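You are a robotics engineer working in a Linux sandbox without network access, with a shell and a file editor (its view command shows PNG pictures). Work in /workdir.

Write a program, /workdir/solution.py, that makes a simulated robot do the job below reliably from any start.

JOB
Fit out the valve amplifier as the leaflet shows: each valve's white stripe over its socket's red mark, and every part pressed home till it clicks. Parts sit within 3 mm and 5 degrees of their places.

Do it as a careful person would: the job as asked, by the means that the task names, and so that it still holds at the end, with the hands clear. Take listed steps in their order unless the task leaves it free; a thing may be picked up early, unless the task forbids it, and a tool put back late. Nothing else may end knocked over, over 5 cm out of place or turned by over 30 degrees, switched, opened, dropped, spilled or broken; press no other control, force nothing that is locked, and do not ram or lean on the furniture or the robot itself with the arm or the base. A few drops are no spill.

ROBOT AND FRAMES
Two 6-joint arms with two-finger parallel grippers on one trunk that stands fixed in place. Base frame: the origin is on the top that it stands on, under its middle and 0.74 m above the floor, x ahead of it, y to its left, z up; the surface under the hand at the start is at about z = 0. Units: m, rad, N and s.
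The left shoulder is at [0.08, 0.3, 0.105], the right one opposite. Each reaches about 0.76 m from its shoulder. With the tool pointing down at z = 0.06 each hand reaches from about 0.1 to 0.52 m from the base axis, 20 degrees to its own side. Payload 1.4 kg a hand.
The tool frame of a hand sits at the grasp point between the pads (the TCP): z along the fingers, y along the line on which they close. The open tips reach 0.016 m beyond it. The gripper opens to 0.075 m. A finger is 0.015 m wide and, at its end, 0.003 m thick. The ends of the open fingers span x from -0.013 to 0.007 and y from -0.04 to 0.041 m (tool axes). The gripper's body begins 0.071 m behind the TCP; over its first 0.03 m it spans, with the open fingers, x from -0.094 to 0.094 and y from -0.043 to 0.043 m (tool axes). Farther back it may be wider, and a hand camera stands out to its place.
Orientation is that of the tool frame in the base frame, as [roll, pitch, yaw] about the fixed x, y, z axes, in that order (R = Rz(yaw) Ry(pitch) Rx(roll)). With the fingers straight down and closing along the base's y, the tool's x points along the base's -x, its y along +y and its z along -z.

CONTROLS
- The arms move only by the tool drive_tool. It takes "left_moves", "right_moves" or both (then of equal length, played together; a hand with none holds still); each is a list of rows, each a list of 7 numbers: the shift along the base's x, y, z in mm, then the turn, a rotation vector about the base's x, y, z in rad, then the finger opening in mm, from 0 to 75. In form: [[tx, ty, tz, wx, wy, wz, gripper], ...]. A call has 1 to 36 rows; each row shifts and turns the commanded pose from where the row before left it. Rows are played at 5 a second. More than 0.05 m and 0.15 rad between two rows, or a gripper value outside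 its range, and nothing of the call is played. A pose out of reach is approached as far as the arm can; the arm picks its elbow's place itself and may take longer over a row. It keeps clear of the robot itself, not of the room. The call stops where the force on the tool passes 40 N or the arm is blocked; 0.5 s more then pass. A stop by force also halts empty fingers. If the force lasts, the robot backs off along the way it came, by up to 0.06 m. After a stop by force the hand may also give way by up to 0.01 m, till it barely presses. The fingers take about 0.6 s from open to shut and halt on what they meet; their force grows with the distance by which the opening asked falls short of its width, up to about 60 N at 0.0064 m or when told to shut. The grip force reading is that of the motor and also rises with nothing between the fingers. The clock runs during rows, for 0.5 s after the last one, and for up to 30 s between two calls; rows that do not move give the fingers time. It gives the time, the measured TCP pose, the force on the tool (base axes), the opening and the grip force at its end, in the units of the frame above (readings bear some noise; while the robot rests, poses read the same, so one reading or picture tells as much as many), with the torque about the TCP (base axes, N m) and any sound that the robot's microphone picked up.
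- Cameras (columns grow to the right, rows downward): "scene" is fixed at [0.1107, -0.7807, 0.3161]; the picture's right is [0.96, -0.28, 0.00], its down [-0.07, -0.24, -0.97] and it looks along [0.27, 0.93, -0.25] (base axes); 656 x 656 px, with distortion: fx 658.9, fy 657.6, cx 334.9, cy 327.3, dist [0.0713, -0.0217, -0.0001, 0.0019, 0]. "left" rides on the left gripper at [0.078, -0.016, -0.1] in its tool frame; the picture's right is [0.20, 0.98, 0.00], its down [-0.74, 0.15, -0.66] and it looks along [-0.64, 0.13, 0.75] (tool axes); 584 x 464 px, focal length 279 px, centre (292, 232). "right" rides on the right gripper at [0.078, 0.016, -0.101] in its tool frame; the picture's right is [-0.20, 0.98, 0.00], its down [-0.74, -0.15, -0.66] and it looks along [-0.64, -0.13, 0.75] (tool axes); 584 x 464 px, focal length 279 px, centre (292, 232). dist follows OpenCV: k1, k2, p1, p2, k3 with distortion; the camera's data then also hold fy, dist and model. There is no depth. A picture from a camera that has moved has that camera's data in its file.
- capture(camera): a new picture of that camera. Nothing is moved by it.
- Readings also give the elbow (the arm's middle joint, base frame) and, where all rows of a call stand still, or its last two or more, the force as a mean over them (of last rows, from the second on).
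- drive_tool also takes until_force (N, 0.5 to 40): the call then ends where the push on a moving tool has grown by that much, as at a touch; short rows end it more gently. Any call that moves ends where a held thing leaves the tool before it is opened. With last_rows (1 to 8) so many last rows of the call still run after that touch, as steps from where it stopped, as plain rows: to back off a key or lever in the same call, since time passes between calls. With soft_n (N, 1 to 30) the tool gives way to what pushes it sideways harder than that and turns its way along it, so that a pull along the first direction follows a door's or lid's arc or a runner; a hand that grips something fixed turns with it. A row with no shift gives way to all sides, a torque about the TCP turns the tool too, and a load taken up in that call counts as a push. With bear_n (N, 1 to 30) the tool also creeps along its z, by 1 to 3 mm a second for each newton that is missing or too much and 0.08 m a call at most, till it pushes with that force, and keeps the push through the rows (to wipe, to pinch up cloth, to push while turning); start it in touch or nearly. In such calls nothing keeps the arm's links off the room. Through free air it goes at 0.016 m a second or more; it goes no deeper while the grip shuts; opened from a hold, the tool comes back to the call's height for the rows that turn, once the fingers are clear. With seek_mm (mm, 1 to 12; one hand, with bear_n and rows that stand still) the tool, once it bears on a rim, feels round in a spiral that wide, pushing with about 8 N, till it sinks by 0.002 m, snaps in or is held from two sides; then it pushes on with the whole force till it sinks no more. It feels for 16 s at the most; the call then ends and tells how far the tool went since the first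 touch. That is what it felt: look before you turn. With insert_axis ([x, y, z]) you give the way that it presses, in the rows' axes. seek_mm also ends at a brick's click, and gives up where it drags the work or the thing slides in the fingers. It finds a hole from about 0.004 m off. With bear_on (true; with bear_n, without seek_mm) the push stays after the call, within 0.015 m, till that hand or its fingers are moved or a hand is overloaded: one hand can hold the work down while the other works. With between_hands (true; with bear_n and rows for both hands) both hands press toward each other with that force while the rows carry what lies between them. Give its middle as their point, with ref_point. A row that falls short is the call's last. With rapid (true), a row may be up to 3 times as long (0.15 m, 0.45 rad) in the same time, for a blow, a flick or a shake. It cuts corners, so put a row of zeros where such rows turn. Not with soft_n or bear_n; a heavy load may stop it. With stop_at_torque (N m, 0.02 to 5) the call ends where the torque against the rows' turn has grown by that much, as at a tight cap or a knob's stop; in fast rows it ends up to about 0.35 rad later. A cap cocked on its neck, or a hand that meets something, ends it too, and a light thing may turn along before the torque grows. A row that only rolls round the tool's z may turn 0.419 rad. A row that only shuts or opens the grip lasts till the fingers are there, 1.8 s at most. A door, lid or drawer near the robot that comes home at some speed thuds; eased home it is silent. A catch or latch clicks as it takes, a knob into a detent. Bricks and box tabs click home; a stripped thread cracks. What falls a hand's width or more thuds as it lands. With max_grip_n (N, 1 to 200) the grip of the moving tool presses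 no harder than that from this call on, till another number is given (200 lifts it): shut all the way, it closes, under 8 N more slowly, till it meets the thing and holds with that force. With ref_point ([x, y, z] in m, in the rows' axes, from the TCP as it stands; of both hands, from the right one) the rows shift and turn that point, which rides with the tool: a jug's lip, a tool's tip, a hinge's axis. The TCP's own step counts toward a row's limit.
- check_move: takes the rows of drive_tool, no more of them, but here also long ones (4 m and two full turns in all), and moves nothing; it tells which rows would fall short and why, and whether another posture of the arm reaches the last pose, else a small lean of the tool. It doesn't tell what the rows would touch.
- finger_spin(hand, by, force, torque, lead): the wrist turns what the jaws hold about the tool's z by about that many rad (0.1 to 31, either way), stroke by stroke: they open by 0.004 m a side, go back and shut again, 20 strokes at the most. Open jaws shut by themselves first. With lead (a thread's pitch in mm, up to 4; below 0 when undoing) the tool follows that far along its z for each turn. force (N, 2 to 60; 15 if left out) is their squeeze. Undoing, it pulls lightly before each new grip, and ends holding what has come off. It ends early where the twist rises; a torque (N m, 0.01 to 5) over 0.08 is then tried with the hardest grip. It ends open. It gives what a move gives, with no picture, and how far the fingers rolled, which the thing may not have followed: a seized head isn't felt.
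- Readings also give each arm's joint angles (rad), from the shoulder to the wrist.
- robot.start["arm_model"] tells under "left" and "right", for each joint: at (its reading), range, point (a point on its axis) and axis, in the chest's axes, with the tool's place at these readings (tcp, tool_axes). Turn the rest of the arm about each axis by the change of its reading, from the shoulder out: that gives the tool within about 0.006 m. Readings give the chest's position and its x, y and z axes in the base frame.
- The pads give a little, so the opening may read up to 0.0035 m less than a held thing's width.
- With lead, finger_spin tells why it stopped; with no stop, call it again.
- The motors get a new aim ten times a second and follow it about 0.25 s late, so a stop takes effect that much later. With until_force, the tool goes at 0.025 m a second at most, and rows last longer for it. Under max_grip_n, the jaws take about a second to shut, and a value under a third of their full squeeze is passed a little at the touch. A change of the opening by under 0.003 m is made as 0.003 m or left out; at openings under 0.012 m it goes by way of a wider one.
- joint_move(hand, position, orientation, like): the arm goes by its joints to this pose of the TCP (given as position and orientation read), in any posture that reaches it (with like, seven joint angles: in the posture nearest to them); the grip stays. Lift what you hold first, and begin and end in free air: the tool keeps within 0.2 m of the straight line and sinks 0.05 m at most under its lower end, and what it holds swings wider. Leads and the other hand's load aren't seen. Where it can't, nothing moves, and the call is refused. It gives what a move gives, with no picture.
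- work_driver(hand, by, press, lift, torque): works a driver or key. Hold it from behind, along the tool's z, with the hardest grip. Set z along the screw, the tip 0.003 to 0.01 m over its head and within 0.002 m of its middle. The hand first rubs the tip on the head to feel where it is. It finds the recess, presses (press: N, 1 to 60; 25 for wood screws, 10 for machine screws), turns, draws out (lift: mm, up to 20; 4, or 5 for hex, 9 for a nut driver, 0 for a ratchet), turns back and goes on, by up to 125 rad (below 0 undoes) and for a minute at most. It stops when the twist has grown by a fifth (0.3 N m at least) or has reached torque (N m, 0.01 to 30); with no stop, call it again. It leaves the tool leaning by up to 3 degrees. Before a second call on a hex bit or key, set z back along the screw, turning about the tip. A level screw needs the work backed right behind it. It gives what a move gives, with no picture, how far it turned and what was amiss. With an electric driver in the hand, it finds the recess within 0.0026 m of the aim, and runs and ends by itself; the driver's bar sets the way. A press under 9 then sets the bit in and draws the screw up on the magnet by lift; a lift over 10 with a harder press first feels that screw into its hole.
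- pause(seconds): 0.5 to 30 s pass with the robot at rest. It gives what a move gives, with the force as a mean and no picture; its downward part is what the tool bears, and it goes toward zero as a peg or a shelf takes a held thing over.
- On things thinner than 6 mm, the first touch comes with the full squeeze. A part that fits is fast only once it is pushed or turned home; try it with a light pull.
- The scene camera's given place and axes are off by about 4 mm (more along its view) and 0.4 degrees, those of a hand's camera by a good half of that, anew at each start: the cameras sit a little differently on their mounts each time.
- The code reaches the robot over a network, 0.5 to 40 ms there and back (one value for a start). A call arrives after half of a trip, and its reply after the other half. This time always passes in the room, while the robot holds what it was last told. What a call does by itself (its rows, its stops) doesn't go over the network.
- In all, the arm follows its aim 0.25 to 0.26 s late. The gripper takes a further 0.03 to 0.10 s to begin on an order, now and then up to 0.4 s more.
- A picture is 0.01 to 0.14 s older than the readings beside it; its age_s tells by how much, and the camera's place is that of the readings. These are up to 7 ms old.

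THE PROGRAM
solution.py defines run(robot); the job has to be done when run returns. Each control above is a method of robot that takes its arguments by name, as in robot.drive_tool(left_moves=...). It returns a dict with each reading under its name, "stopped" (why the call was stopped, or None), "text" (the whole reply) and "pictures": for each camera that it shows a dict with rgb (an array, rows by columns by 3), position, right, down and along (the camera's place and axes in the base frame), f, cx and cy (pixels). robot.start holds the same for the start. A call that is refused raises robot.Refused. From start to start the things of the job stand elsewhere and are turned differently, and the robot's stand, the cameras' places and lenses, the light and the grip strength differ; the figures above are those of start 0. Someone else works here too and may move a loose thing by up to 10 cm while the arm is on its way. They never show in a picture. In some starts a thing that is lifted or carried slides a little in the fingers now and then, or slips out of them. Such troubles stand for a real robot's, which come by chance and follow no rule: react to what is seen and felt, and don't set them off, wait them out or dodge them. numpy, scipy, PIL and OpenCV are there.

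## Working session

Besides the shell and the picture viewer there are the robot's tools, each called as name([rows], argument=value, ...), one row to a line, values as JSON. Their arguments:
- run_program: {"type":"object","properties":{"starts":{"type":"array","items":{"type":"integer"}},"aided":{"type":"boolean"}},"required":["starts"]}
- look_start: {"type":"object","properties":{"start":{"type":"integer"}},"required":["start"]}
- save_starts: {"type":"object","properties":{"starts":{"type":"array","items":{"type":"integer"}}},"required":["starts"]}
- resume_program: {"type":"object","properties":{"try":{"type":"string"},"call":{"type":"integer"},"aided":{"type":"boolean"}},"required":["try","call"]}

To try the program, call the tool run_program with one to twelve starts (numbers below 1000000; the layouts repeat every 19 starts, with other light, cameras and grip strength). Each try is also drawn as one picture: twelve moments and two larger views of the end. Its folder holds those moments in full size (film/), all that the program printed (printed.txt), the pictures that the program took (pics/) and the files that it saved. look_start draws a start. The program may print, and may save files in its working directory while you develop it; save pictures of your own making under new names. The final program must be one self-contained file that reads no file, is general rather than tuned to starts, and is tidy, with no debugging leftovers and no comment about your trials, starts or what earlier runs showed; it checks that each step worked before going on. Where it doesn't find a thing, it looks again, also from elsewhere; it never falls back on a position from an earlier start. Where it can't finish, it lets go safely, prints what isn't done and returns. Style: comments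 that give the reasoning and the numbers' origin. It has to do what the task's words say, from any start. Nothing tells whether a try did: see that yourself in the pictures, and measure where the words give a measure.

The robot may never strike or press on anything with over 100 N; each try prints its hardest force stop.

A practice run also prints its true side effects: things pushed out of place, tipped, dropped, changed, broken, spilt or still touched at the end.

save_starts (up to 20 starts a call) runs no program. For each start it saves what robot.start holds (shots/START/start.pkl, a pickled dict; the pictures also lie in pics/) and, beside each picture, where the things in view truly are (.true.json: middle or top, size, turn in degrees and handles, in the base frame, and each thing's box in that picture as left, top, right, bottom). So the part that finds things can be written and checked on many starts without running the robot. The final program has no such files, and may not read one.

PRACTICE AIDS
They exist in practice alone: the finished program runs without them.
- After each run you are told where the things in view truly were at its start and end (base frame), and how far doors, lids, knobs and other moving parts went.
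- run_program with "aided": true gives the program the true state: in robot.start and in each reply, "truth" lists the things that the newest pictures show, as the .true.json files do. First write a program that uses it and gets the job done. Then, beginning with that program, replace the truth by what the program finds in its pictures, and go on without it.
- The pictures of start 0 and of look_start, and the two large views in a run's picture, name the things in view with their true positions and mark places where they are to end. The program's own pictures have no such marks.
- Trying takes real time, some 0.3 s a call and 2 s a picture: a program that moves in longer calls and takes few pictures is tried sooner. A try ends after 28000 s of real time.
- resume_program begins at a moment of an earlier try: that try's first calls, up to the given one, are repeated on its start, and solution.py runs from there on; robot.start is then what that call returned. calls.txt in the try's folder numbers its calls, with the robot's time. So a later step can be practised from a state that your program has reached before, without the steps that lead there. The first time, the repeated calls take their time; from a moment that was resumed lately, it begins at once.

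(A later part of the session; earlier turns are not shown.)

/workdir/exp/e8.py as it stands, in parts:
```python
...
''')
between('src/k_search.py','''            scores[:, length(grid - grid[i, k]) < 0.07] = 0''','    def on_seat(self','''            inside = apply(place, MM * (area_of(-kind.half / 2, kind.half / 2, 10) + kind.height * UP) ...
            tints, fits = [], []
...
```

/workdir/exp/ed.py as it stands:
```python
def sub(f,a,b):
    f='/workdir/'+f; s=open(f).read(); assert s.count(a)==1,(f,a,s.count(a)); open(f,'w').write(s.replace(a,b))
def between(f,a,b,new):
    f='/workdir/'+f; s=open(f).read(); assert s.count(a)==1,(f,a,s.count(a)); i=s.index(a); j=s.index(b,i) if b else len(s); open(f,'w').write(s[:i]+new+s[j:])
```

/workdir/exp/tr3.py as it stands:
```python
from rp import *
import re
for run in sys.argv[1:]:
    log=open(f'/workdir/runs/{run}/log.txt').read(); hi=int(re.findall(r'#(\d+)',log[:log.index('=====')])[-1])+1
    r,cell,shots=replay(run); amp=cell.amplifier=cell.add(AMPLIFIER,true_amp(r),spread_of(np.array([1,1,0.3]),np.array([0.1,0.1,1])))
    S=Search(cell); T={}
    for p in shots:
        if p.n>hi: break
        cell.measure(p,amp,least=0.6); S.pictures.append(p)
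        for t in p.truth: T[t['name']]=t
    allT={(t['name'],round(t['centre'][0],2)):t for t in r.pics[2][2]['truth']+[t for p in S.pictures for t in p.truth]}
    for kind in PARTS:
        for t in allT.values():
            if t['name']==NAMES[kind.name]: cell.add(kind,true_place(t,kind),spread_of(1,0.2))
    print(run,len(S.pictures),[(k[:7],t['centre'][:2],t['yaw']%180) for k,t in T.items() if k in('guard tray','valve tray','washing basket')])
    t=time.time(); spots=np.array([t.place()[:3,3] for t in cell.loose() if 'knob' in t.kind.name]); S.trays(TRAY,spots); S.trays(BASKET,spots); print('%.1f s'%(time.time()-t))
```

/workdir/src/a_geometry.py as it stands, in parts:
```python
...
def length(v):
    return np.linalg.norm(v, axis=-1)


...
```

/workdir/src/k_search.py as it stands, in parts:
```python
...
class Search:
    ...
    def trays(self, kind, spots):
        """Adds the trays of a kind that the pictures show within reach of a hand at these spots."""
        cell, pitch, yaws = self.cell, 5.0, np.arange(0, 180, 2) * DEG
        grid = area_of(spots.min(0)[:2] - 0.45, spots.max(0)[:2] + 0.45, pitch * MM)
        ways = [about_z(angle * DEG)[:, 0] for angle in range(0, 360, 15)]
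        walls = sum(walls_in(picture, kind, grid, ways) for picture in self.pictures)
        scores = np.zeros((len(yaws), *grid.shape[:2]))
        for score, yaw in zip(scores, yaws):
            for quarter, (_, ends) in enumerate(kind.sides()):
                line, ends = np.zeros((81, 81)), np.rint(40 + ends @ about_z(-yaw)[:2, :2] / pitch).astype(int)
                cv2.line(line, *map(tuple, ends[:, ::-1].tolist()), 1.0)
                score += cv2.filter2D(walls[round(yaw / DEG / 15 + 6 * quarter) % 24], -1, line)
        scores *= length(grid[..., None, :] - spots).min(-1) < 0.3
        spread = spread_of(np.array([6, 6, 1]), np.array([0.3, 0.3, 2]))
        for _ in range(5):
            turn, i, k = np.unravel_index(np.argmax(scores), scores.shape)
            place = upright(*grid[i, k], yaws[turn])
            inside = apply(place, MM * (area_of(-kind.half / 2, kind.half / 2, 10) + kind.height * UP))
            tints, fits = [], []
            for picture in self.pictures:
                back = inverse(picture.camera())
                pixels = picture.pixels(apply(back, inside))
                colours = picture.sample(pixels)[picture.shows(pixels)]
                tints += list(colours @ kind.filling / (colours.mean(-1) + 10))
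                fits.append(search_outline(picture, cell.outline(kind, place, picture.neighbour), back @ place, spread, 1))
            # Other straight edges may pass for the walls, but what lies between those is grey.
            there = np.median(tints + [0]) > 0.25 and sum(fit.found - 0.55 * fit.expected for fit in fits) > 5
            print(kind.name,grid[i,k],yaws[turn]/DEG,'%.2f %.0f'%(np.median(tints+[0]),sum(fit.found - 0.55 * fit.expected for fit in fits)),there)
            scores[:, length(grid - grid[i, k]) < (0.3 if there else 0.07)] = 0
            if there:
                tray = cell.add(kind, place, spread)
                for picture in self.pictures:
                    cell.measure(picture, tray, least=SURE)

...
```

```bash
cd /workdir/exp && python3 - <<'E'
from ed import *
sub('src/k_search.py','''        scores *= length(grid[..., None, :] - spots).min(-1) < 0.3
''','')
sub('src/k_search.py','''"""Adds the trays of a kind that the pictures show within reach of a hand at these spots."""''','''"""Adds the trays of a kind that the pictures show round about these spots."""''')
sub('src/k_search.py','np.median(tints + [0]) > 0.25','np.median(tints + [0]) > 0.22')
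E
ls ../runs | grep -E '^03[567]' | tr '\n' ' '; timeout 560 python3 tr3.py 036_start162 035_start143 037_start141 037_start149 037_start150 037_start151 2>&1 | cut -c1-220
```

```text
035_start140 035_start141 035_start142 035_start143 035_start144 035_start145 036_start141 036_start149 036_start150 036_start154 036_start160 036_start162 037_start141 037_start149 037_start150 037_start151 037_start155 037_start165 036_start162 11 [('washing', [0.375, -0.428], 0.0), ('valve t', [0.342, 0.374], 99.0), ('guard t', [0.37, -0.145], 90.0)]
tray [ 0.368 -0.147  0.   ] 90.0 0.37 153 True
tray [0.348 0.378 0.   ] 98.0 0.36 160 True
tray [0.598 0.193 0.   ] 0.0 0.05 -447 False
tray [0.443 0.733 0.   ] 90.0 0.42 -209 False
tray [0.343 0.743 0.   ] 90.0 0.42 -160 False
washing basket [ 0.373 -0.427  0.   ] 0.0 0.44 55 True
washing basket [-0.162  0.003  0.   ] 40.0 0.00 2 False
washing basket [0.643 0.073 0.   ] 90.0 -0.03 75 False
washing basket [-0.197 -0.062  0.   ] 44.0 0.17 7 False
washing basket [-0.132  0.163  0.   ] 0.0 0.08 1 False
12.2 s
035_start143 12 [('washing', [0.375, -0.428], 0.0), ('valve t', [0.342, 0.374], 99.0), ('guard t', [0.37, -0.145], 90.0)]
tray [0.343 0.373 0.   ] 100.0 0.37 186 True
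tray [ 0.368 -0.142  0.   ] 90.0 0.39 135 True
tray [0.593 0.193 0.   ] 0.0 0.06 -620 False
tray [0.598 0.123 0.   ] 0.0 0.06 -536 False
tray [0.693 0.728 0.   ] 90.0 0.20 -322 False
washing basket [ 0.373 -0.427  0.   ] 0.0 0.43 59 True
washing basket [0.643 0.188 0.   ] 88.0 -0.04 116 False
washing basket [0.338 0.563 0.   ] 10.0 -0.31 40 False
washing basket [-0.172  0.078  0.   ] 116.00000000000001 -0.32 10 False
washing basket [0.268 0.553 0.   ] 10.0 -0.31 23 False
13.1 s
037_start141 15 [('valve t', [0.356, 0.255], 97.0), ('washing', [0.375, -0.528], 0.0), ('guard t', [0.355, -0.256], 97.0)]
tray [0.356 0.258 0.   ] 98.0 0.33 220 True
tray [ 0.356 -0.257  0.   ] 96.0 0.37 178 True
tray [ 0.601 -0.022  0.   ] 0.0 0.05 -556 False
tray [0.601 0.048 0.   ] 0.0 0.06 -636 False
tray [ 0.301 -0.562  0.   ] 0.0 -0.03 -374 False
washing basket [ 0.381 -0.527  0.   ] 0.0 0.41 96 True
washing basket [ 0.081 -0.507  0.   ] 0.0 -0.25 -35 False
washing basket [-0.089  0.408  0.   ] 90.0 -0.31 -22 False
washing basket [ 0.081 -0.577  0.   ] 0.0 -0.42 -36 False
washing basket [0.646 0.098 0.   ] 90.0 -0.04 130 False
16.4 s
037_start149 10 [('valve t', [0.359, 0.274], 95.0), ('washing', [0.375, -0.528], 0.0), ('guard t', [0.35, -0.21], 96.0)]
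tray [0.359 0.274 0.   ] 94.0 0.36 210 True
tray [ 0.349 -0.211  0.   ] 96.0 0.41 127 True
tray [0.604 0.099 0.   ] 0.0 0.08 -496 False
tray [0.544 0.634 0.   ] 90.0 0.44 -178 False
tray [0.444 0.634 0.   ] 90.0 0.46 -179 False
washing basket [ 0.364 -0.526  0.   ] 0.0 0.41 33 True
washing basket [0.679 0.134 0.   ] 0.0 -0.05 91 False
washing basket [ 0.039 -0.191  0.   ] 6.0 0.00 -10 False
washing basket [-0.126  0.064  0.   ] 170.0 0.00 -14 False
washing basket [ 0.079 -0.251  0.   ] 94.0 0.00 -11 False
12.2 s
037_start150 11 [('valve t', [0.359, 0.259], 90.0), ('washing', [0.375, -0.528], 0.0), ('guard t', [0.368, -0.237], 101.0)]
tray [0.362 0.261 0.   ] 90.0 0.29 187 True
tray [ 0.367 -0.239  0.   ] 100.0 0.33 196 True
tray [0.027 0.346 0.   ] 0.0 -0.11 -101 False
tray [-0.053  0.266  0.   ] 92.0 0.00 -56 False
tray [0.442 0.636 0.   ] 90.0 0.35 -151 False
washing basket [ 0.372 -0.529  0.   ] 0.0 0.48 85 True
washing basket [ 0.072 -0.514  0.   ] 0.0 -0.12 -15 False
washing basket [0.677 0.126 0.   ] 0.0 0.05 20 False
washing basket [ 0.642 -0.029  0.   ] 90.0 0.05 73 False
washing basket [0.417 0.446 0.   ] 0.0 -0.23 -5 False
13.6 s
037_start151 8 [('guard t', [0.37, -0.289], 79.0), ('washing', [0.375, -0.528], 0.0), ('valve t', [0.356, 0.307], 91.0)]
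tray [0.355 0.308 0.   ] 90.0 0.30 190 True
tray [ 0.37  -0.292  0.   ] 78.0 0.33 146 True
tray [0.405 0.633 0.   ] 90.0 0.35 -116 False
tray [0.6   0.088 0.   ] 0.0 0.01 -266 False
tray [0.535 0.633 0.   ] 90.0 0.34 -173 False
washing basket [0.675 0.123 0.   ] 0.0 0.04 65 False
washing basket [ 0.37  -0.527  0.   ] 0.0 0.47 39 True
washing basket [ 0.68  -0.072  0.   ] 0.0 0.04 5 False
washing basket [ 0.075 -0.642  0.   ] 88.0 0.00 3 False
washing basket [ 0.075 -0.712  0.   ] 90.0 -0.36 8 False
11.3 s
```

```bash
cd /workdir/exp && python3 - <<'E'
from ed import *
between('src/k_search.py',"            print(kind.name,grid","            scores[:, length(grid - grid[i, k]) < (0.3","")
E
cd .. && python3 exp/build.py exp/dev.py && cat src/a_geometry.py src/b_edges.py src/b_maps.py src/c_hand.py
```

```text
import math
import re
from contextlib import suppress

import cv2
import numpy as np
from scipy.spatial.transform import Rotation

MM = 0.001
DEG = math.pi / 180
UP = np.array([0.0, 0.0, 1.0])


# ---------------------------------------------------------------- geometry
# A pose is a 4 x 4 matrix that takes a thing's own coordinates to its parent's.

def pose(position=(0, 0, 0), turn=None):
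    out = np.eye(4)
    out[:3, 3] = position
    if turn is not None:
        out[:3, :3] = turn
    return out


def inverse(a):
    return pose(-a[:3, :3].T @ a[:3, 3], a[:3, :3].T)


def apply(a, points):
    return np.asarray(points) @ a[:3, :3].T + a[:3, 3]


def turn_by(vector):
    return cv2.Rodrigues(np.array(vector, float))[0]


def turn_vector(turn):
    return Rotation.from_matrix(turn).as_rotvec()


def about_z(angle):
    return turn_by([0, 0, angle])


def upright(x, y, z=0.0, yaw=0.0):
    return pose([x, y, z], about_z(yaw))


def raised(a, by):
    return pose(by * UP) @ a


def yaw_of(a):
    return math.atan2(a[1, 0] - a[0, 1], a[0, 0] + a[1, 1])


def wrap(angle):
    return (angle + math.pi) % (2 * math.pi) - math.pi


def length(v):
    return np.linalg.norm(v, axis=-1)


def unit(v):
    return v / np.maximum(length(v), 1e-12)[..., None]


def nudge(step):
    """The pose that shifts by step[:3] and turns by the rotation vector step[3:]."""
    return pose(step[:3], turn_by(step[3:]))


def step_between(a, b):
    """The step, in a's own axes, for which a @ nudge(step) is b."""
    d = inverse(a) @ b
    return np.r_[d[:3, 3], turn_vector(d[:3, :3])]


class Solid:
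    """An upright cylinder (one half width) or box (two) standing on the origin of its pose."""

    def __init__(self, place, half, height):
        self.place, self.half, self.height = place, np.atleast_1d(half), height

    def moved(self, by):
        return Solid(by @ self.place, self.half, self.height)

    def middle(self):
        return apply(self.place, self.height / 2 * UP)

    def size(self):
        """How far it reaches from its middle."""
        return math.hypot(*self.half, self.height / 2)

    def distance(self, points):
        p = (points - self.place[:3, 3]) @ self.place[:3, :3]
        rise = np.abs(p[..., 2] - self.height / 2) - self.height / 2
        if len(self.half) == 1:
            over = np.stack([np.hypot(p[..., 0], p[..., 1]) - self.half[0], rise], -1)
        else:
            over = np.concatenate([np.abs(p[..., :2]) - self.half, rise[..., None]], -1)
        return length(np.maximum(over, 0)) + np.minimum(over.max(-1), 0)

    def hides(self, eye, points):
        """Which points lie behind the solid. One on its near surface does not."""
        back = inverse(self.place)
        start = apply(back, eye)
        ray = apply(back, points) - start
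        ray = np.where(np.abs(ray) < 1e-9, 1e-9, ray)
        spans = [(-start[2] / ray[:, 2], (self.height - start[2]) / ray[:, 2])]
        if len(self.half) == 1:
            a, b = (ray[:, :2] ** 2).sum(1), ray[:, :2] @ start[:2]
            root = np.sqrt(np.maximum(b * b - a * (start[:2] @ start[:2] - self.half[0] ** 2), 0))
            spans.append(((-b - root) / a, (-b + root) / a))
        else:
            spans += [((-self.half[i] - start[i]) / ray[:, i], (self.half[i] - start[i]) / ray[:, i])
                      for i in (0, 1)]
        enter = np.maximum(np.max([np.minimum(*s) for s in spans], 0), 0)
        leave = np.minimum(np.min([np.maximum(*s) for s in spans], 0), 1)
        return (leave - enter) * length(ray) > 1.5 * MM


class Balls:
    """Something of an awkward shape, such as an arm, filled with balls."""

    def __init__(self, centres, radii):
        self.centres, self.radii = centres, radii

    def moved(self, by):
        return Balls(apply(by, self.centres), self.radii)

    def hides(self, eye, points):
        ray, ahead = points - eye, self.centres - eye
        reach = length(ray)
        along = np.clip(ahead @ (ray / reach[:, None]).T, 0, reach)
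        aside = (ahead ** 2).sum(1)[:, None] - 2 * along * (ahead @ (ray / reach[:, None]).T) + along ** 2
        return (aside < self.radii[:, None] ** 2).any(0)


def cylinder(x, y, radius, low, high):
    """In millimetres, as are the other shapes of the things."""
    return Solid(upright(x * MM, y * MM, low * MM), radius * MM, (high - low) * MM)


def box(x, y, half_x, half_y, low, high):
    return Solid(upright(x * MM, y * MM, low * MM), [half_x * MM, half_y * MM], (high - low) * MM)


def hidden(solids, eye, points):
    out = np.zeros(len(points), bool)
    for solid in solids:
        out |= solid.hides(eye, points)
    return out


# ---------------------------------------------------------------- fitting shapes to pictures
# The arms' readings are some millimetres and degrees off, but a hand's camera is rigid with its
# fingers. So whatever has to be exact is measured from that camera, by laying the known outline
# of a thing over the edges in the picture.

# What the inner side of an edge has more of than the outer side, as weights on red, green, blue.
ANY = np.zeros(3)
LIGHT = np.array([1, 1, 1]) / 3
DARK = -LIGHT
RED = np.array([1, -0.7, -0.3])
BLUE = np.array([-0.8, -0.2, 1])
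YELLOW = np.array([0.6, 0.4, -1])
TEAL = np.array([-1, 0.5, 0.5])
BRASS = np.array([0.6, 0.1, -1.2])


class Outline:
    """Points on the edges of a thing as seen from an eye, in the thing's own frame.

    Each has the normal of the plane through the eye and the edge, pointing to the outer side,
    the colour of the inner side and a weight. Shapes are given in millimetres.
    """

    def __init__(self, eye):
        self.eye, self.rows = np.asarray(eye) / MM, []

    def add(self, points, normals, colour, weight):
        n = len(points)
        self.rows.append(np.c_[points * MM, unit(normals), np.tile(colour, (n, 1)), np.full(n, weight)])

    def curve(self, points, tangents, outward, colour, weight):
        normals = np.cross(tangents, points - self.eye)
        self.add(points, normals * np.sign((normals * outward).sum(-1))[:, None], colour, weight)

    def line(self, a, b, outward, colour=ANY, weight=1.0, pitch=3.0):
        a, b = np.array(a, float), np.array(b, float)
        n = max(2, int(length(b - a) / pitch))
        self.curve(a + np.outer((np.arange(n) + 0.5) / n, b - a), b - a, outward, colour, weight)

    def ring(self, centre, radius, colour=ANY, weight=1.0, half=None, pitch=2.0):
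        """A level circle; half is "near" or "far" for a rim whose other half is another edge."""
        n = max(10, int(2 * math.pi * radius / pitch))
        angle = 2 * math.pi * (np.arange(n) + 0.5) / n
        out = np.c_[np.cos(angle), np.sin(angle), np.zeros(n)]
        if half:
            facing = out @ (self.eye - centre) > radius
            out = out[facing == (half == "near")]
        self.curve(centre + radius * out, np.cross(UP, out), out, colour, weight)

    def bore(self, low, high, radius, colour):
        """The outline of what is seen through an upright tube about the origin, from above."""
        for z, other, half in ((low, high, "far"), (high, low, "near")):
            self.ring(np.array([0.0, 0.0, z]), radius, colour, half=half)
            rim = self.rows[-1][:, :3] / MM
            passes = self.eye + (rim - self.eye) * (other - self.eye[2]) / (z - self.eye[2])
            self.rows[-1] = self.rows[-1][length(passes[:, :2]) < radius]

    def flanks(self, centre, profile, colour=ANY, weight=1.0, pitch=2.0):
        """The two sides of a turned shape, whose profile is a list of (height, radius)."""
        eye = self.eye - [*centre, 0]
        for (z0, r0), (z1, r1) in zip(profile, profile[1:]):
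            n = max(1, int(math.hypot(z1 - z0, r1 - r0) / pitch))
            share = (np.arange(n) + 0.5) / n
            z, r, slope = z0 + share * (z1 - z0), r0 + share * (r1 - r0), (r1 - r0) / (z1 - z0)
            cosine = (r - slope * (z - eye[2])) / max(math.hypot(eye[0], eye[1]), 1e-6)
            seen = np.abs(cosine) < 1
            z, r = z[seen], r[seen]
            for side in (-1, 1):
                angle = math.atan2(eye[1], eye[0]) + side * np.arccos(cosine[seen])
                c, s = np.cos(angle), np.sin(angle)
                self.add(np.c_[centre[0] + r * c, centre[1] + r * s, z],
                         np.c_[c, s, np.full(len(z), -slope)], colour, weight)

    def table(self, solids=()):
        """Rows of point, normal, colour and weight, less those behind the solids."""
        rows = np.vstack(self.rows)
        return rows[~hidden(solids, self.eye * MM, rows[:, :3])]


class Picture:
    def __init__(self, data):
        self.rgb = data["rgb"].astype(np.float32)
        self.smooth = cv2.GaussianBlur(self.rgb, (0, 0), 0.7)
        self.height, self.width = self.rgb.shape[:2]
        self.focal = np.array([data["f"], data.get("fy", data["f"])])
        self.centre = np.array([data["cx"], data["cy"]]) - 0.5
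        self.bend = np.asarray(data.get("dist", [0, 0]))[:2]
        axes = Rotation.from_matrix(np.array([data["right"], data["down"], data["along"]]).T)
        self.read = pose(data["position"], axes.as_matrix())
        self.open = np.ones((self.height, self.width), np.uint8)

    def pixels(self, points):
        """Where points, given in the camera's frame, show; far outside for those behind it."""
        depth = points[..., 2:]
        flat = np.clip(points[..., :2] / np.maximum(depth, 1e-6), -1.5, 1.5)
        r2 = (flat ** 2).sum(-1, keepdims=True)
        flat = flat * (1 + self.bend[0] * r2 + self.bend[1] * r2 ** 2)
        return np.where(depth > 0.01, flat * self.focal + self.centre, -999.0)

    def shows(self, pixels, border=4):
        x, y = np.rint(pixels[..., 0]).astype(int), np.rint(pixels[..., 1]).astype(int)
        inside = (x >= border) & (y >= border) & (x < self.width - border) & (y < self.height - border)
        return inside & (self.open[np.clip(y, 0, self.height - 1), np.clip(x, 0, self.width - 1)] > 0)

    def sample(self, pixels, image=None):
        image = self.smooth if image is None else image
        count = pixels[..., 0].size
        grid = np.zeros((-(-count // 256) * 256 + 256, 2), np.float32)
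        grid[:count] = pixels.reshape(-1, 2)
        out = cv2.remap(image, grid.reshape(-1, 256, 2), None, cv2.INTER_LINEAR,
                        borderMode=cv2.BORDER_REPLICATE)
        return out.reshape(len(grid), -1)[:count].reshape(pixels.shape[:-1] + image.shape[2:])


class EdgeSearch:
    """The edges that a picture shows across an outline, within reach pixels of each of its points."""

    STEP = 0.5

    def __init__(self, picture, table, place, reach):
        pixels = picture.pixels(apply(place, table[:, :3]))
        seen = picture.shows(pixels)
        table, self.pixels = table[seen], pixels[seen]
        self.picture, self.points, self.weight = picture, table[:, :3], table[:, 9]
        self.normals = unit((table[:, 3:6] @ place[:3, :3].T)[:, :2])
        count = int(reach / self.STEP) + 3
        self.offsets = self.STEP * np.arange(-count, count + 1)
        across = self.pixels[:, None] + self.offsets[:, None] * self.normals[:, None]
        along = (self.normals[:, ::-1] * [0.8, -0.8])[:, None]
        colours = sum(picture.sample(across + k * along) for k in (-1, 0, 1)) / 3
        fall = colours[:, :-2] - colours[:, 2:]
        keyed = (fall * table[:, None, 6:9]).sum(-1)
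        free = ~table[:, 6:9].any(1)
        keyed[free] = length(fall[free]) / math.sqrt(3)
        self.offsets = self.offsets[1:-1]
        left, mid, right = keyed[:, :-2], keyed[:, 1:-1], keyed[:, 2:]
        peak = (mid > left) & (mid >= right) & picture.shows(across[:, 2:-2], 1)
        # Contrast counts against the brightness there, so that shade does not matter; it levels
        # off, so that one glaring edge does not outvote the right one.
        contrast = np.maximum(mid / (colours[:, 2:-2].mean(-1) + 40) - 0.012, 0) * peak
        strength = contrast ** 2 / (contrast ** 2 + 0.04 ** 2) * (1 + np.minimum(contrast, 0.3))
        exact = self.offsets[1:-1] + self.STEP * (right - left) / np.maximum(2 * (2 * mid - left - right), 1e-6)
        best = np.argsort(-strength, axis=1)[:, :2 + int(reach / 2)]
        self.strength = np.take_along_axis(strength, best, 1)
        self.found = np.take_along_axis(np.clip(exact, -99, 99), best, 1)

    def shift(self, place):
        return ((self.picture.pixels(apply(place, self.points)) - self.pixels) * self.normals).sum(1)

    def pull(self, shift, blur):
        """For each point, how far off its likeliest edges lie, and how far to trust that (0 to 1)."""
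        gap = self.found - shift[:, None]
        votes = self.strength * np.exp(-0.5 * (gap / blur) ** 2)
        total = votes.sum(1)
        return (votes * gap).sum(1) / np.maximum(total, 1e-9), total / (total + 0.15)

    def slopes(self, place):
        """How each point's shift grows with a nudge of the thing."""
        p = apply(place, self.points)
        flat = self.normals * self.picture.focal / p[:, 2:]
        push = np.c_[flat, -(flat * p[:, :2]).sum(1) / p[:, 2]] @ place[:3, :3]
        return np.c_[push, np.cross(self.points, push)]

    def score(self, shift, blur):
        votes = self.strength * np.exp(-0.5 * ((self.found - shift[..., None]) / blur) ** 2)
        return np.minimum(votes.max(-1), 1) @ self.weight


class Fit:
    """A thing's pose in a camera's frame and what the edges alone tell of a nudge of it.

    found is the weight of the outline that lies on edges, share its part of all that is in view.
    """

    def __init__(self, place, information=None, drive=None, found=0.0, expected=1.0):
        self.place, self.information, self.drive = place, information, drive
        self.found, self.expected, self.share, self.good = found, expected, found / expected, False

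    def holds(self, least):
        return self.share >= least and self.found >= 12


# The least share of a fit: for a thing that is known to be right there, where grey on grey leaves
# few edges; as a rule, since an outline laid on other things gets up to 0.35; and to be sure.
FAINT, PLAIN, SURE = 0.3, 0.4, 0.6

# The edges' errors are not independent, so each is counted as if it were this many pixels off.
EDGE_NOISE = 1.0


def fit_outline(picture, outline, start, spread, prior=None, blurs=(3.0, 1.5, 0.8, 0.6)):
    """Moves a thing from start till its outline lies on the picture's edges.

    outline(eye) gives the table of edges. The prior pose (start, if none) with its covariance
    holds what the picture leaves open.
    """
    place, prior = start, start if prior is None else prior
    stiffness = np.linalg.inv(spread)
    for blur in blurs:
        search = EdgeSearch(picture, outline(inverse(place)[:3, 3]), place, 2.5 * blur + 1)
        if len(search.points) < 8:
            return Fit(start)
        for _ in range(5):
            gap, trust = search.pull(search.shift(place), blur)
            slopes = search.slopes(place)
            weight = search.weight * trust / max(EDGE_NOISE, blur) ** 2
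            information, drive = slopes.T @ (weight[:, None] * slopes), slopes.T @ (weight * gap)
            step = np.linalg.solve(information + stiffness, drive + stiffness @ step_between(place, prior))
            place = place @ nudge(step)
    return Fit(place, information, drive - information @ step,
               search.score(search.shift(place), 0.8), search.weight.sum())


def search_outline(picture, outline, start, spread, tries=3):
    """Like fit_outline, for a start that may be farther off than the edges are apart.

    Poses are drawn from the prior, scored against the edges, and the best few are fitted.
    """
    table = outline(inverse(start)[:3, 3])
    table = table[::1 + len(table) // 250]
    probe = EdgeSearch(picture, table, start, 1)
    if len(probe.points) < 8:
        return Fit(start)
    root = np.linalg.cholesky(spread)
    reach = float(np.clip(2.5 * np.median(length(probe.slopes(start) @ root)), 4, 30))
    search = EdgeSearch(picture, table, start, reach)
    slopes = search.slopes(start) @ root
    draws = np.random.default_rng(0).normal(size=(1500, 6))
    draws[0] = 0
    shifts = draws @ slopes.T
    scores = search.score(shifts, max(1.2, reach / 12)) / search.weight.sum() - 0.002 * (draws ** 2).sum(1)
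    fits = []
    for _ in range(tries):
        best = int(np.argmax(scores))
        fits.append(fit_outline(picture, outline, start @ nudge(root @ draws[best]), spread, start,
                                (2.0, 1.2, 0.8, 0.6)))
        scores[np.abs(shifts - shifts[best]).mean(1) < max(1.5, reach / 10)] = -1
    return max(fits, key=lambda fit: fit.found * fit.share)


def spread_of(shift, turn, about=(0, 0, 0), axes=np.eye(3)):
    """The covariance of a nudge, from deviations in millimetres and degrees.

    Each is one number, or three for the given axes; the turns are about the given point.
    """
    carry = np.block([[axes, np.cross(np.eye(3), about) @ axes], [np.zeros((3, 3)), axes]])
    return carry @ np.diag(np.r_[np.ones(3) * shift * MM, np.ones(3) * turn * DEG] ** 2) @ carry.T


class EdgeMaps:
    """How much more than by chance a picture has, within slack pixels, an edge of a given colour
    and direction. It scores an outline at many places at once."""

    WAYS = 16

    def __init__(self, picture, slack):
        self.picture, self.slack, self.maps = picture, slack, {}
        bright = picture.smooth.mean(-1, keepdims=True) + 40
        self.slopes = [cv2.Sobel(picture.smooth, cv2.CV_32F, i, 1 - i) / (8 * bright) for i in (1, 0)]

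    def of(self, colour):
        if colour not in self.maps:
            if any(colour):
                x, y = (slope @ np.float32(colour) for slope in self.slopes)
                contrast, angle, period = np.hypot(x, y), np.arctan2(-y, -x), 2 * math.pi
            else:
                xx, xy, yy = ((self.slopes[i] * self.slopes[k]).mean(-1) for i, k in ((0, 0), (0, 1), (1, 1)))
                contrast, angle, period = np.sqrt(xx + yy), np.arctan2(2 * xy, xx - yy) / 2, math.pi
            # On a plain table a faint edge tells as much as a strong one does amid clutter.
            usual = 0.006 + cv2.blur(contrast, (10 * self.slack + 1,) * 2)
            strength = self.picture.open * contrast ** 3 / (contrast ** 3 + usual ** 3)
            disc = cv2.getStructuringElement(cv2.MORPH_ELLIPSE, (2 * self.slack + 1,) * 2)
            layers = []
            for way in np.arange(self.WAYS) * 2 * math.pi / self.WAYS:
                aligned = np.abs((angle - way + period / 2) % period - period / 2) < 20 * DEG
                near = cv2.dilate(np.float32(strength * aligned), disc)
                layers.append(np.int8(100 * (near - cv2.blur(near, (10 * self.slack + 1,) * 2))))
            self.maps[colour] = np.array(layers)
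        return self.maps[colour]

    def at(self, points, normals, colour):
        """How much of such an edge there is at points of the camera's frame, and which of them show."""
        pixels = self.picture.pixels(points)
        shows = self.picture.shows(pixels)
        x, y = (np.rint(pixels[..., i] * shows).astype(int) for i in (0, 1))
        ways = np.rint(np.arctan2(normals[..., 1], normals[..., 0]) * self.WAYS / (2 * math.pi)).astype(int)
        return np.array([self.of(colour)[ways % self.WAYS, y, x] * shows / 100, shows])

    def score(self, table, place, shifts):
        """For each shift of the thing, in the camera's axes: the weight on edges, and that in view."""
        out = np.zeros((2, len(shifts)))
        for colour in set(map(tuple, table[:, 6:9])):
            rows = table[(table[:, 6:9] == colour).all(1)]
            points = np.float32(apply(place, rows[:, :3])) + np.float32(shifts)[:, None]
            out += self.at(points, rows[:, 3:6] @ place[:3, :3].T, colour) @ rows[:, 9]
        return out


# ---------------------------------------------------------------- the hand's shape
# In tool axes and millimetres, from square-on pictures of the gripper. A finger is a wedge: its
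# edge on the camera's side is straight, the other sweeps back to the body.
# Rows: z, least x, greatest x, thickness.
FINGER = np.array([[16, -5, 7, 3], [0, -21, 8, 7], [-20, -39, 9, 12], [-40, -62, 9, 20],
                   [-51, -94, 10, 27], [-66, -94, 10, 27]], float)
BODY = (-94, 8, 47, -92, -64)


def finger_corners(side, opening, slices=FINGER):
    inner = opening / MM / 2
    return MM * np.array([[x, side * (inner + out), z] for z, low, high, thick in slices
                          for x in (low, high) for out in (0, thick)])


def mask_own_hand(picture, camera_in_tool, opening, margin=5):
    """Marks the part of a hand camera's picture that the gripper itself fills."""
    low, high, half, back, front = BODY
    body = MM * np.array([[x, y, z] for x in (low, high) for y in (-half - 8, half + 8) for z in (back - 20, front)])
    pieces = [body] + [finger_corners(side, opening, FINGER[i:i + 2])
                       for side in (-1, 1) for i in range(len(FINGER) - 1)]
    filled = np.zeros_like(picture.open)
    for piece in pieces:
        pixels = picture.pixels(apply(inverse(camera_in_tool), piece))
        cv2.fillConvexPoly(filled, cv2.convexHull(np.rint(pixels).astype(np.int32)), 1)
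    picture.open = 1 - cv2.dilate(filled, cv2.getStructuringElement(cv2.MORPH_ELLIPSE, (2 * margin + 1,) * 2))


def finger_balls(opening):
    """Rows of centre and radius of balls that fill both fingers."""
    rows, z = [], FINGER[0, 0] - 2
    while z > FINGER[-1, 0]:
        low, high, thick = (np.interp(-z, -FINGER[:, 0], FINGER[:, i]) for i in (1, 2, 3))
        radius = max(thick / 2, 2.5)
        for x in np.linspace(low + 0.7 * radius, high - 0.7 * radius, 2 + int((high - low) / radius / 2.2)):
            rows += [[x, side * (opening / MM / 2 + thick / 2), z, radius] for side in (-1, 1)]
        z -= 1.4 * radius
    return MM * np.array(rows)


def palm_balls(camera):
    """The same for the gripper's body, its motor, and the camera on its stalk."""
    rows = [[x, y, -78, 16] for x in np.linspace(-82, -4, 5) for y in np.linspace(-35, 35, 4)]
    rows += [[-82, 0, -100, 16]] + [[-44, 0, z, 32] for z in (-110, -135, -160, -185)]
    eye = camera / MM + [7, 0, -6]
    rows += [[*eye, 18]] + [[*(eye + share * ([-14, 0, -120] - eye)), 8] for share in np.linspace(0.2, 1, 6)]
    return MM * np.array(rows)
```

```bash
cd /workdir && cat src/d_things.py src/e_belief.py src/f_chain.py
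```

```text
# ---------------------------------------------------------------- the things
# Sizes are in millimetres, measured by fitting these outlines to hand-camera pictures from many
# sides. A thing's origin is the middle of its foot; a valve's is the underside of its base.
# Its solids are what a hand keeps clear of, its screens what hides other things from a camera,
# and its cores what hides its own edges. A loose part stands at the height "stands": on a ring on
# a tray, or else on a tray (4 mm) or the table. Its outline scores up to "chance" on other things.

def level(z):
    return np.array([0.0, 0.0, z])


class Amplifier:
    """Its x runs from the balance to the volume shaft; the red marks face its -y."""

    name = "amplifier"
    DECK, SOCKET_TOP, TRANSFORMER_TOP = 46.0, 62.0, 94.0
    SOCKET_Y, SHAFT_X, SHAFT_Y, SHAFT_TOP = -4.0, 36.0, -56.0, 61.0
    # x, radius, thin holes (x, y), thick holes (x, y), the mark's middle and half length
    SOCKETS = [(-68.0, 20.9, (5.4, -5.54), (6.19, 6.06), -17.4, 2.5),
               (0.0, 15.86, (4.59, -4.7), (5.26, 5.16), -13.3, 1.5),
               (68.0, 20.9, (5.4, -5.54), (6.19, 6.06), -17.4, 2.5)]

    def __init__(self):
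        deck = self.DECK
        self.solids = [box(0, 0, 114, 82, 1, deck - 1), cylinder(0, 60, 13.3, deck, 87.2)]
        self.solids += [cylinder(x, self.SOCKET_Y, radius - 0.6, deck, self.SOCKET_TOP)
                        for x, radius, *_ in self.SOCKETS]
        self.solids += [box(side * 55, 60.2, 31.7, 18.9, deck, self.TRANSFORMER_TOP) for side in (-1, 1)]
        self.screens = self.cores = self.solids

    def draw(self, out):
        deck, top, eye, y = self.DECK, self.SOCKET_TOP, out.eye, self.SOCKET_Y
        for x, radius, thin, thick, mark, half in self.SOCKETS:
            out.ring(np.array([x, y, top]), radius - 0.42, LIGHT, half="far")
            out.ring(np.array([x, y, deck]), radius, LIGHT, half="near")
            out.flanks((x, y), [(deck, radius), (top - 1, radius)], LIGHT)
            for side in (-1, 1):
                out.ring(np.array([x + side * thin[0], y + thin[1], top]), 1.43, DARK, 0.6)
                out.ring(np.array([x + side * thick[0], y + thick[1], top]), 1.93, DARK, 0.6)
                out.line([x + side * 1.16, y + mark - half, top], [x + side * 1.16, y + mark + half, top],
                         [side, 0, 0], DARK, pitch=1.5)
        for side in (-1, 1):
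            # The wooden cheeks, the shafts, and those top edges of a transformer that face away.
            out.line([side * 103.16, -80, 45.37], [side * 103.16, 80, 45.37], [-side, 0, 0], RED)
            if side * eye[0] < 114.39:
                out.line([side * 114.39, -80, 45.37], [side * 114.39, 80, 45.37], [side, 0, 0], RED)
            out.ring(np.array([side * self.SHAFT_X, self.SHAFT_Y, self.SHAFT_TOP]), 2.13, ANY, 0.5)
            z = self.TRANSFORMER_TOP
            for edge, way in ((41.3, -1), (79.1, 1)):
                if way * (eye[1] - edge) < 0:
                    out.line([side * 27, edge, z], [side * 83, edge, z], [0, way, 0], DARK)
            for edge, way in ((23.3, -1), (86.8, 1)):
                if way * (side * eye[0] - edge) < 0:
                    out.line([side * edge, 46, z], [side * edge, 75, z], [side * way, 0, 0], DARK)
        out.line([-100, -82.89, deck], [100, -82.89, deck], [0, -1, 0], DARK)
        if eye[1] < 82.27:
            out.line([-100, 82.27, deck], [100, 82.27, deck], [0, 1, 0], DARK)
        # The blue capacitor and the two printed words.
        out.ring(np.array([0, 60, 87.2]), 13.57, BLUE, half="far")
        out.ring(np.array([0, 60, deck]), 13.57, BLUE, half="near")
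        out.flanks((0, 60), [(deck, 13.57), (87.2, 13.57)], BLUE)
        for left, right in ((-80.36, -54.0), (58.15, 83.79)):
            out.line([left, -68.0, deck], [right, -68.0, deck], [0, -1, 0], LIGHT)
            out.line([left, -63.6, deck], [right, -63.6, deck], [0, 1, 0], LIGHT)
            out.line([left, -67, deck], [left, -64.6, deck], [-1, 0, 0], LIGHT)
            out.line([right, -67, deck], [right, -64.6, deck], [1, 0, 0], LIGHT)


class Valve:
    """The white stripe is on the base's -y side."""

    PINS, stands, chance = 14.0, 19.0, 0.2

    def __init__(self, name, colour, radius, base, discs, disc_radius, glass, dome):
        self.name, self.colour, self.radius, self.base = name, colour, radius, base
        self.discs, self.disc_radius, self.glass, self.dome = discs, disc_radius, glass, dome
        self.height = dome[-1][0]
        self.widest = max(radius, max(r for _, r in glass))
        self.solids = [cylinder(0, 0, self.widest, 0, self.height), cylinder(0, 0, 10, -self.PINS, 0)]
        self.cores = [cylinder(0, 0, radius - 1, 0, base - 1), cylinder(0, 0, 6, *discs),
                      cylinder(0, 0, dome[0][1] - 2, dome[0][0] + 1, dome[0][0] + 4)]
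        self.cores += [cylinder(0, 0, disc_radius - 0.5, z - 2, z - 0.2) for z in discs]
        self.screens = self.cores

    def draw(self, out):
        radius, base = self.radius, self.base
        out.flanks((0, 0), [(0.5, radius), (base - 0.5, radius)], self.colour)
        out.ring(level(0), radius - 0.25, self.colour, half="near")
        out.ring(level(base), radius + 0.2, self.colour, half="far")
        for z in self.discs:
            out.ring(level(z), self.disc_radius, LIGHT, half="near")
        out.ring(level(self.dome[0][0]), self.dome[0][1], ANY, half="near")
        out.flanks((0, 0), self.dome)
        out.flanks((0, 0), self.glass, DARK, 0.5)
        if -out.eye[1] > radius + 0.3 * abs(out.eye[0]):
            y = -radius - 0.4
            for side in (-1, 1):
                out.line([side * 1.69, y, 1.5], [side * 1.69, y, base - 0.6], [side, 0, 0], LIGHT, pitch=1.5)


class Guard:
    """A brass cage. Its three rings are drawn; the thin rods between them are not."""

    name, height, widest, stands, chance = "guard", 116.0, 24.7, 3.0, 0.2
    RINGS = [(0, 11.3, 24.7, 21.2), (56.1, 59.7, 24.7, 21.2), (100.5, 116, 24.4, 21.1)]
    solids, cores = [cylinder(0, 0, widest, 0, height)], []
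    screens = [cylinder(0, 0, outer, low, high) for low, high, outer, _ in RINGS]

    def draw(self, out):
        for low, high, outer, inner in self.RINGS:
            out.flanks((0, 0), [(low, outer), (high, outer)], YELLOW)
            if out.eye[2] > high:
                out.ring(level(high), outer, YELLOW, half="far")
                out.ring(level(low), outer, YELLOW, half="near")
                out.bore(low, high, inner, -YELLOW)
        out.ring(level(self.height), 21.1, ANY, 0.5, half="far")
        out.ring(level(self.height), 24.4, ANY, 0.5, half="near")


class Drum:
    """A plain upright cylinder: the can, which has a hole in its top, or a knob."""

    stands, chance = 2.0, 0.3

    def __init__(self, name, radius, height, colour=ANY, hole=0.0):
        self.name, self.widest, self.height, self.colour, self.hole = name, radius, height, colour, hole
        self.solids = self.screens = [cylinder(0, 0, radius, 0, height)]
        self.cores = [cylinder(0, 0, radius - 0.7, 0, height - 0.2)]

    def draw(self, out):
        radius, top = self.widest, level(self.height)
        out.ring(top, radius, self.colour, half="far")
        out.ring(top, radius, ANY, half="near")
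        out.flanks((0, 0), [(1, radius), (self.height, radius)], self.colour)
        out.ring(level(0), radius, self.colour, 0.5, half="near")
        if self.hole:
            out.ring(top, self.hole, DARK)


class Tray:
    """An open box with round corners and a rounded underside, filled up to the height heap."""

    WALL, FOOT = 5.0, 3.5

    def __init__(self, name, half, height, corner, colour, filling, heap=0.0):
        self.name, self.half, self.height, self.corner = name, np.array(half), height, corner
        self.colour, self.filling = colour, filling
        x, y, wall = *half, self.WALL / 2
        self.solids = [box(side * (x - wall), 0, wall, y, 0, height) for side in (-1, 1)]
        self.solids += [box(0, side * (y - wall), x, wall, 0, height) for side in (-1, 1)]
        self.screens = self.cores = [box(0, 0, x - 25, y - 20, 0, heap)] * (heap > 0)
        self.solids += self.cores

    def sides(self):
        """For each side, counter-clockwise: the way it faces, and the two ends of its straight part."""
        ways = np.array([[1, 0], [0, 1], [-1, 0], [0, -1]])
        return [(way, [way * self.half + end * way[::-1] * (self.half - self.corner) for end in (-1, 1)]) for way in ways]

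    def draw(self, out):
        for way, (a, b) in self.sides():
            z = self.FOOT if way @ (out.eye[:2] - a) > 0 else self.height
            out.line([*a, z], [*b, z], [*way, 0], self.colour, pitch=5.0)


class OpenFingers:
    """The silhouette of the two fingers at their widest, in tool axes, as their own camera has it."""

    # z, how far the outer edge stands out from the pad, x of the pad's far edge
    EDGES = [(13, 2.25, -9.05), (7, 3.32, -14.56), (0, 4.56, -20.08), (-12, 6.65, -27.93), (-28, 13.21, -38.68)]

    def draw(self, out):
        for side in (-1, 1):
            pad = side * 37.5
            for (z0, out0, x0), (z1, out1, x1) in zip(self.EDGES, self.EDGES[1:]):
                out.line([7.13, pad + side * out0, z0], [7.13, pad + side * out1, z1], [0, side, 0], DARK, pitch=1.5)
                out.line([x0, pad + side * 0.22, z0], [x1, pad + side * 0.22, z1], [-1, 0, 0], DARK, pitch=1.5)
            out.line([-4, pad, 16.49], [5, pad, 16.49], [0, 0, 1], DARK, pitch=1.0)


AMPLIFIER = Amplifier()
LARGE_VALVE = Valve("large valve", DARK, 15.64, 21.05, (32.8, 70.42), 11.79,
                    [(23, 14.28), (45, 16.98), (57, 18.21), (66, 17.78), (76, 13.5), (86.16, 12.4)],
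                    [(86.16, 12.11), (89, 9.74), (92, 3.2), (93, 0.1)])
SMALL_VALVE = Valve("small valve", RED, 13.55, 16.03, (28.69, 49.23), 10.3,
                    [(18, 12.5), (54, 12.5), (59.31, 11.7)],
                    [(59.31, 11.43), (61, 8.5), (63, 4.5), (64, 0.1)])
GUARD = Guard()
CAN = Drum("shield can", 18.05, 86.0, hole=6.54)
BRASS_KNOB = Drum("brass knob", 11.6, 20.0, BRASS)
SILVER_KNOB = Drum("silver knob", 15.5, 20.0)
STAND = Drum("stand", 20.1, 15.0, hole=10.5)
TRAY = Tray("tray", (70.0, 150.0), 12.5, 10.0, YELLOW, YELLOW)
BASKET = Tray("washing basket", (150.0, 116.0), 72.0, 25.0, LIGHT, TEAL, heap=112.0)
# The parts that are easiest to tell come first, so that they can't be taken for the others.
PARTS = GUARD, LARGE_VALVE, SMALL_VALVE, CAN, BRASS_KNOB, SILVER_KNOB


# ---------------------------------------------------------------- what is believed
# One Kalman filter holds the errors of both arms and the poses of all things, so that every
# picture also calibrates the arm that took it.

class Unknown:
    """A pose, or six angles, that the belief estimates; a step of it has six numbers."""

    def __init__(self, value, first):
        self.value, self.span = value, slice(first, first + 6)

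    def after(self, step):
        return self.value @ nudge(step) if self.value.ndim == 2 else self.value + step


class Belief:
    def __init__(self):
        self.unknowns, self.spread = [], np.zeros((0, 0))

    def add(self, value, spread):
        unknown = Unknown(value, len(self.spread))
        self.unknowns.append(unknown)
        self.spread = np.pad(self.spread, (0, 6))
        self.reset(unknown, value, spread)
        return unknown

    def reset(self, unknown, value, spread):
        self.fade(unknown, 0.0, spread)
        unknown.value = value

    def fade(self, unknown, keep, spread):
        """Keeps only a share of what is known of the unknown; spread is that of knowing nothing."""
        keep = keep * np.ones(6)
        self.spread[unknown.span] *= keep[:, None]
        self.spread[:, unknown.span] *= keep
        self.loosen(unknown, (1 - np.outer(keep, keep)) * spread)

    def loosen(self, unknown, spread):
        self.spread[unknown.span, unknown.span] += spread

    def slopes(self, measure, unknowns):
        """How a nudge of the pose measure() grows with the steps of all unknowns."""
        middle, out = measure(), np.zeros((6, len(self.spread)))
        for unknown in unknowns:
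            kept = unknown.value
            for i, step in enumerate(1e-5 * np.eye(6)):
                unknown.value = unknown.after(step)
                out[:, unknown.span.start + i] = step_between(middle, measure()) / 1e-5
                unknown.value = kept
        return out

    def spread_in(self, measure, unknowns):
        slopes = self.slopes(measure, unknowns)
        return slopes @ self.spread @ slopes.T

    def learn(self, measure, unknowns, fit, noise):
        """Takes in a fit of the pose measure(); noise is the error that its edges have in common."""
        soften = np.linalg.inv(np.eye(6) + fit.information @ noise)
        information, drive = soften @ fit.information, soften @ fit.drive
        before = [unknown.value for unknown in self.unknowns]
        step = np.zeros(len(self.spread))
        for _ in range(2):
            slopes = self.slopes(measure, unknowns)
            gain = self.spread @ slopes.T @ np.linalg.inv(np.eye(6) + information @ slopes @ self.spread @ slopes.T)
            step = gain @ (drive + information @ (step_between(measure(), fit.place) + slopes @ step))
            for unknown, value in zip(self.unknowns, before):
                unknown.value = value
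                unknown.value = unknown.after(step[unknown.span])
        self.spread = self.spread - gain @ information @ slopes @ self.spread
        self.spread = (self.spread + self.spread.T) / 2


def plausibility(fit, expected, spread):
    """The log likelihood of a fit, but for a constant, if its pose is expected with this spread."""
    pull = fit.drive + fit.information @ step_between(expected, fit.place)
    widen = np.eye(6) + spread @ fit.information
    return (pull @ np.linalg.solve(widen, spread @ pull) - np.linalg.slogdet(widen)[1]) / 2


class Thing:
    """One thing of the job. Its pose is kept relative to what bears it: a hand, the amplifier, or
    (with no bearer) the table."""

    def __init__(self, belief, kind, place, spread):
        self.kind, self.bearer, self.own = kind, None, belief.add(place, spread)
        self.home = place

    def place(self):
        return self.own.value if self.bearer is None else self.bearer.place() @ self.own.value

    def unknowns(self):
        return [self.own] + (self.bearer.unknowns() if self.bearer else [])

    def solids(self):
        place = self.place()
        return [solid.moved(place) for solid in self.kind.solids]


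# ---------------------------------------------------------------- an arm's joints

class Chain:
    """Kinematics from the robot's arm model. All methods take stacks of joint angles or poses."""

    def __init__(self, start, side):
        model = start["arm_model"][side]
        chest = pose(start["chest position"], np.array(start["chest axes"]).T)
        self.real = [i for i, axis in enumerate(model["axis"]) if any(axis)]
        self.rest, self.range = (np.array(model[key])[self.real] for key in ("at", "range"))
        self.points = apply(chest, np.array(model["point"])[self.real])
        self.axes = unit(np.array(model["axis"])[self.real] @ chest[:3, :3].T)
        self.rest_tool = chest @ pose(model["tcp"], Rotation.from_matrix(np.array(model["tool_axes"]).T).as_matrix())
        self.cross = np.cross(np.eye(3), self.axes[:, None])

    def links(self, joints):
        """How each link has moved since the rest posture."""
        angle = (joints - self.rest)[..., None, None]
        out = np.zeros(joints.shape + (4, 4))
        out[..., :3, :3] = np.eye(3) + np.sin(angle) * self.cross + (1 - np.cos(angle)) * (self.cross @ self.cross)
        out[..., :3, 3] = self.points - (out[..., :3, :3] @ self.points[..., None])[..., 0]
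        out[..., 3, 3] = 1
        for i in range(1, 6):
            out[..., i, :, :] = out[..., i - 1, :, :] @ out[..., i, :, :]
        return out

    def tool(self, joints):
        return self.links(joints)[..., 5, :, :] @ self.rest_tool

    def pivots(self, links):
        return (links[..., :3, :3] @ self.points[..., None])[..., 0] + links[..., :3, 3]

    def slopes(self, links):
        """For each joint, how the TCP shifts and turns with it."""
        axes = (links[..., :3, :3] @ self.axes[..., None])[..., 0]
        tcp = (links[..., 5:, :, :] @ self.rest_tool)[..., :3, 3]
        return np.concatenate([np.cross(axes, tcp - self.pivots(links)), axes], -1)

    def slack(self, joints):
        """The least angle that is left to a joint's end. The robot can't steer the tool where the
        arm is straight or the wrist comes over the first joint, so the ways left to these
        count as angles too, at a lever of 0.2 m."""
        links = self.links(joints)
        foot, shoulder, elbow, wrist, _, palm = np.moveaxis(self.pivots(links), -2, 0)
        reserve = length(elbow - shoulder) + length(wrist - elbow) - length(wrist - shoulder)
        ahead = ((palm - foot)[..., :2] * unit((shoulder - foot)[..., :2])).sum(-1) - 0.06
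        ends = np.minimum(joints - self.range[:, 0], self.range[:, 1] - joints).min(-1)
        return np.minimum(ends, np.minimum(reserve, ahead) / 0.2)

    def solve(self, goals, seeds=None):
        """Joint angles for the tool poses, and whether each was met. The elbow stays up."""
        goals = np.reshape(goals, (-1, 4, 4))
        joints = np.tile(self.rest, (len(goals), 1))
        if seeds is None:
            out = goals[:, :2, 3] - self.points[0, :2]
            rest = self.rest_tool[:2, 3] - self.points[0, :2]
            joints[:, 0] += self.axes[0, 2] * wrap(np.arctan2(out[:, 1], out[:, 0]) - math.atan2(rest[1], rest[0]))
        else:
            joints[:] = seeds
        busy = np.arange(len(goals))
        for _ in range(25):
            links = self.links(joints[busy])
            tool = links[:, 5] @ self.rest_tool
            # A turn counts as the way that it makes at a lever of 0.2 m.
            miss = np.c_[goals[busy, :3, 3] - tool[:, :3, 3],
                         0.2 * turn_vector(goals[busy, :3, :3] @ tool[:, :3, :3].transpose(0, 2, 1))]
            slopes = self.slopes(links) * [1, 1, 1, 0.2, 0.2, 0.2]
            step = np.linalg.solve(slopes @ slopes.transpose(0, 2, 1) + 1e-5 * np.eye(6), slopes @ miss[..., None])[..., 0]
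            step /= np.maximum(1, np.abs(step).max(1) / 0.5)[:, None]
            joints[busy] = np.clip(joints[busy] + step, self.range[:, 0] - 0.2, self.range[:, 1] + 0.2)
            busy = busy[length(miss) > 0.02 * MM]
            if not len(busy):
                break
        met = np.ones(len(goals), bool)
        met[busy] = False
        return joints, met


def tool_turn(heading, tilt):
    """The tool's axes when it leans by tilt from straight down toward heading, jaws level.

    With a tilt above zero the hand's camera is on the low side.
    """
    angles = np.stack(np.broadcast_arrays(-np.asarray(tilt), heading), -1)
    return Rotation.from_euler("yz", angles).as_matrix() @ np.diag([-1.0, 1.0, -1.0])


def poses(positions, turns):
    positions = np.asarray(positions)
    out = np.zeros(np.broadcast_shapes(positions.shape[:-1], turns.shape[:-2]) + (4, 4))
    out[..., :3, :3], out[..., :3, 3], out[..., 3, 3] = turns, positions, 1
    return out
```

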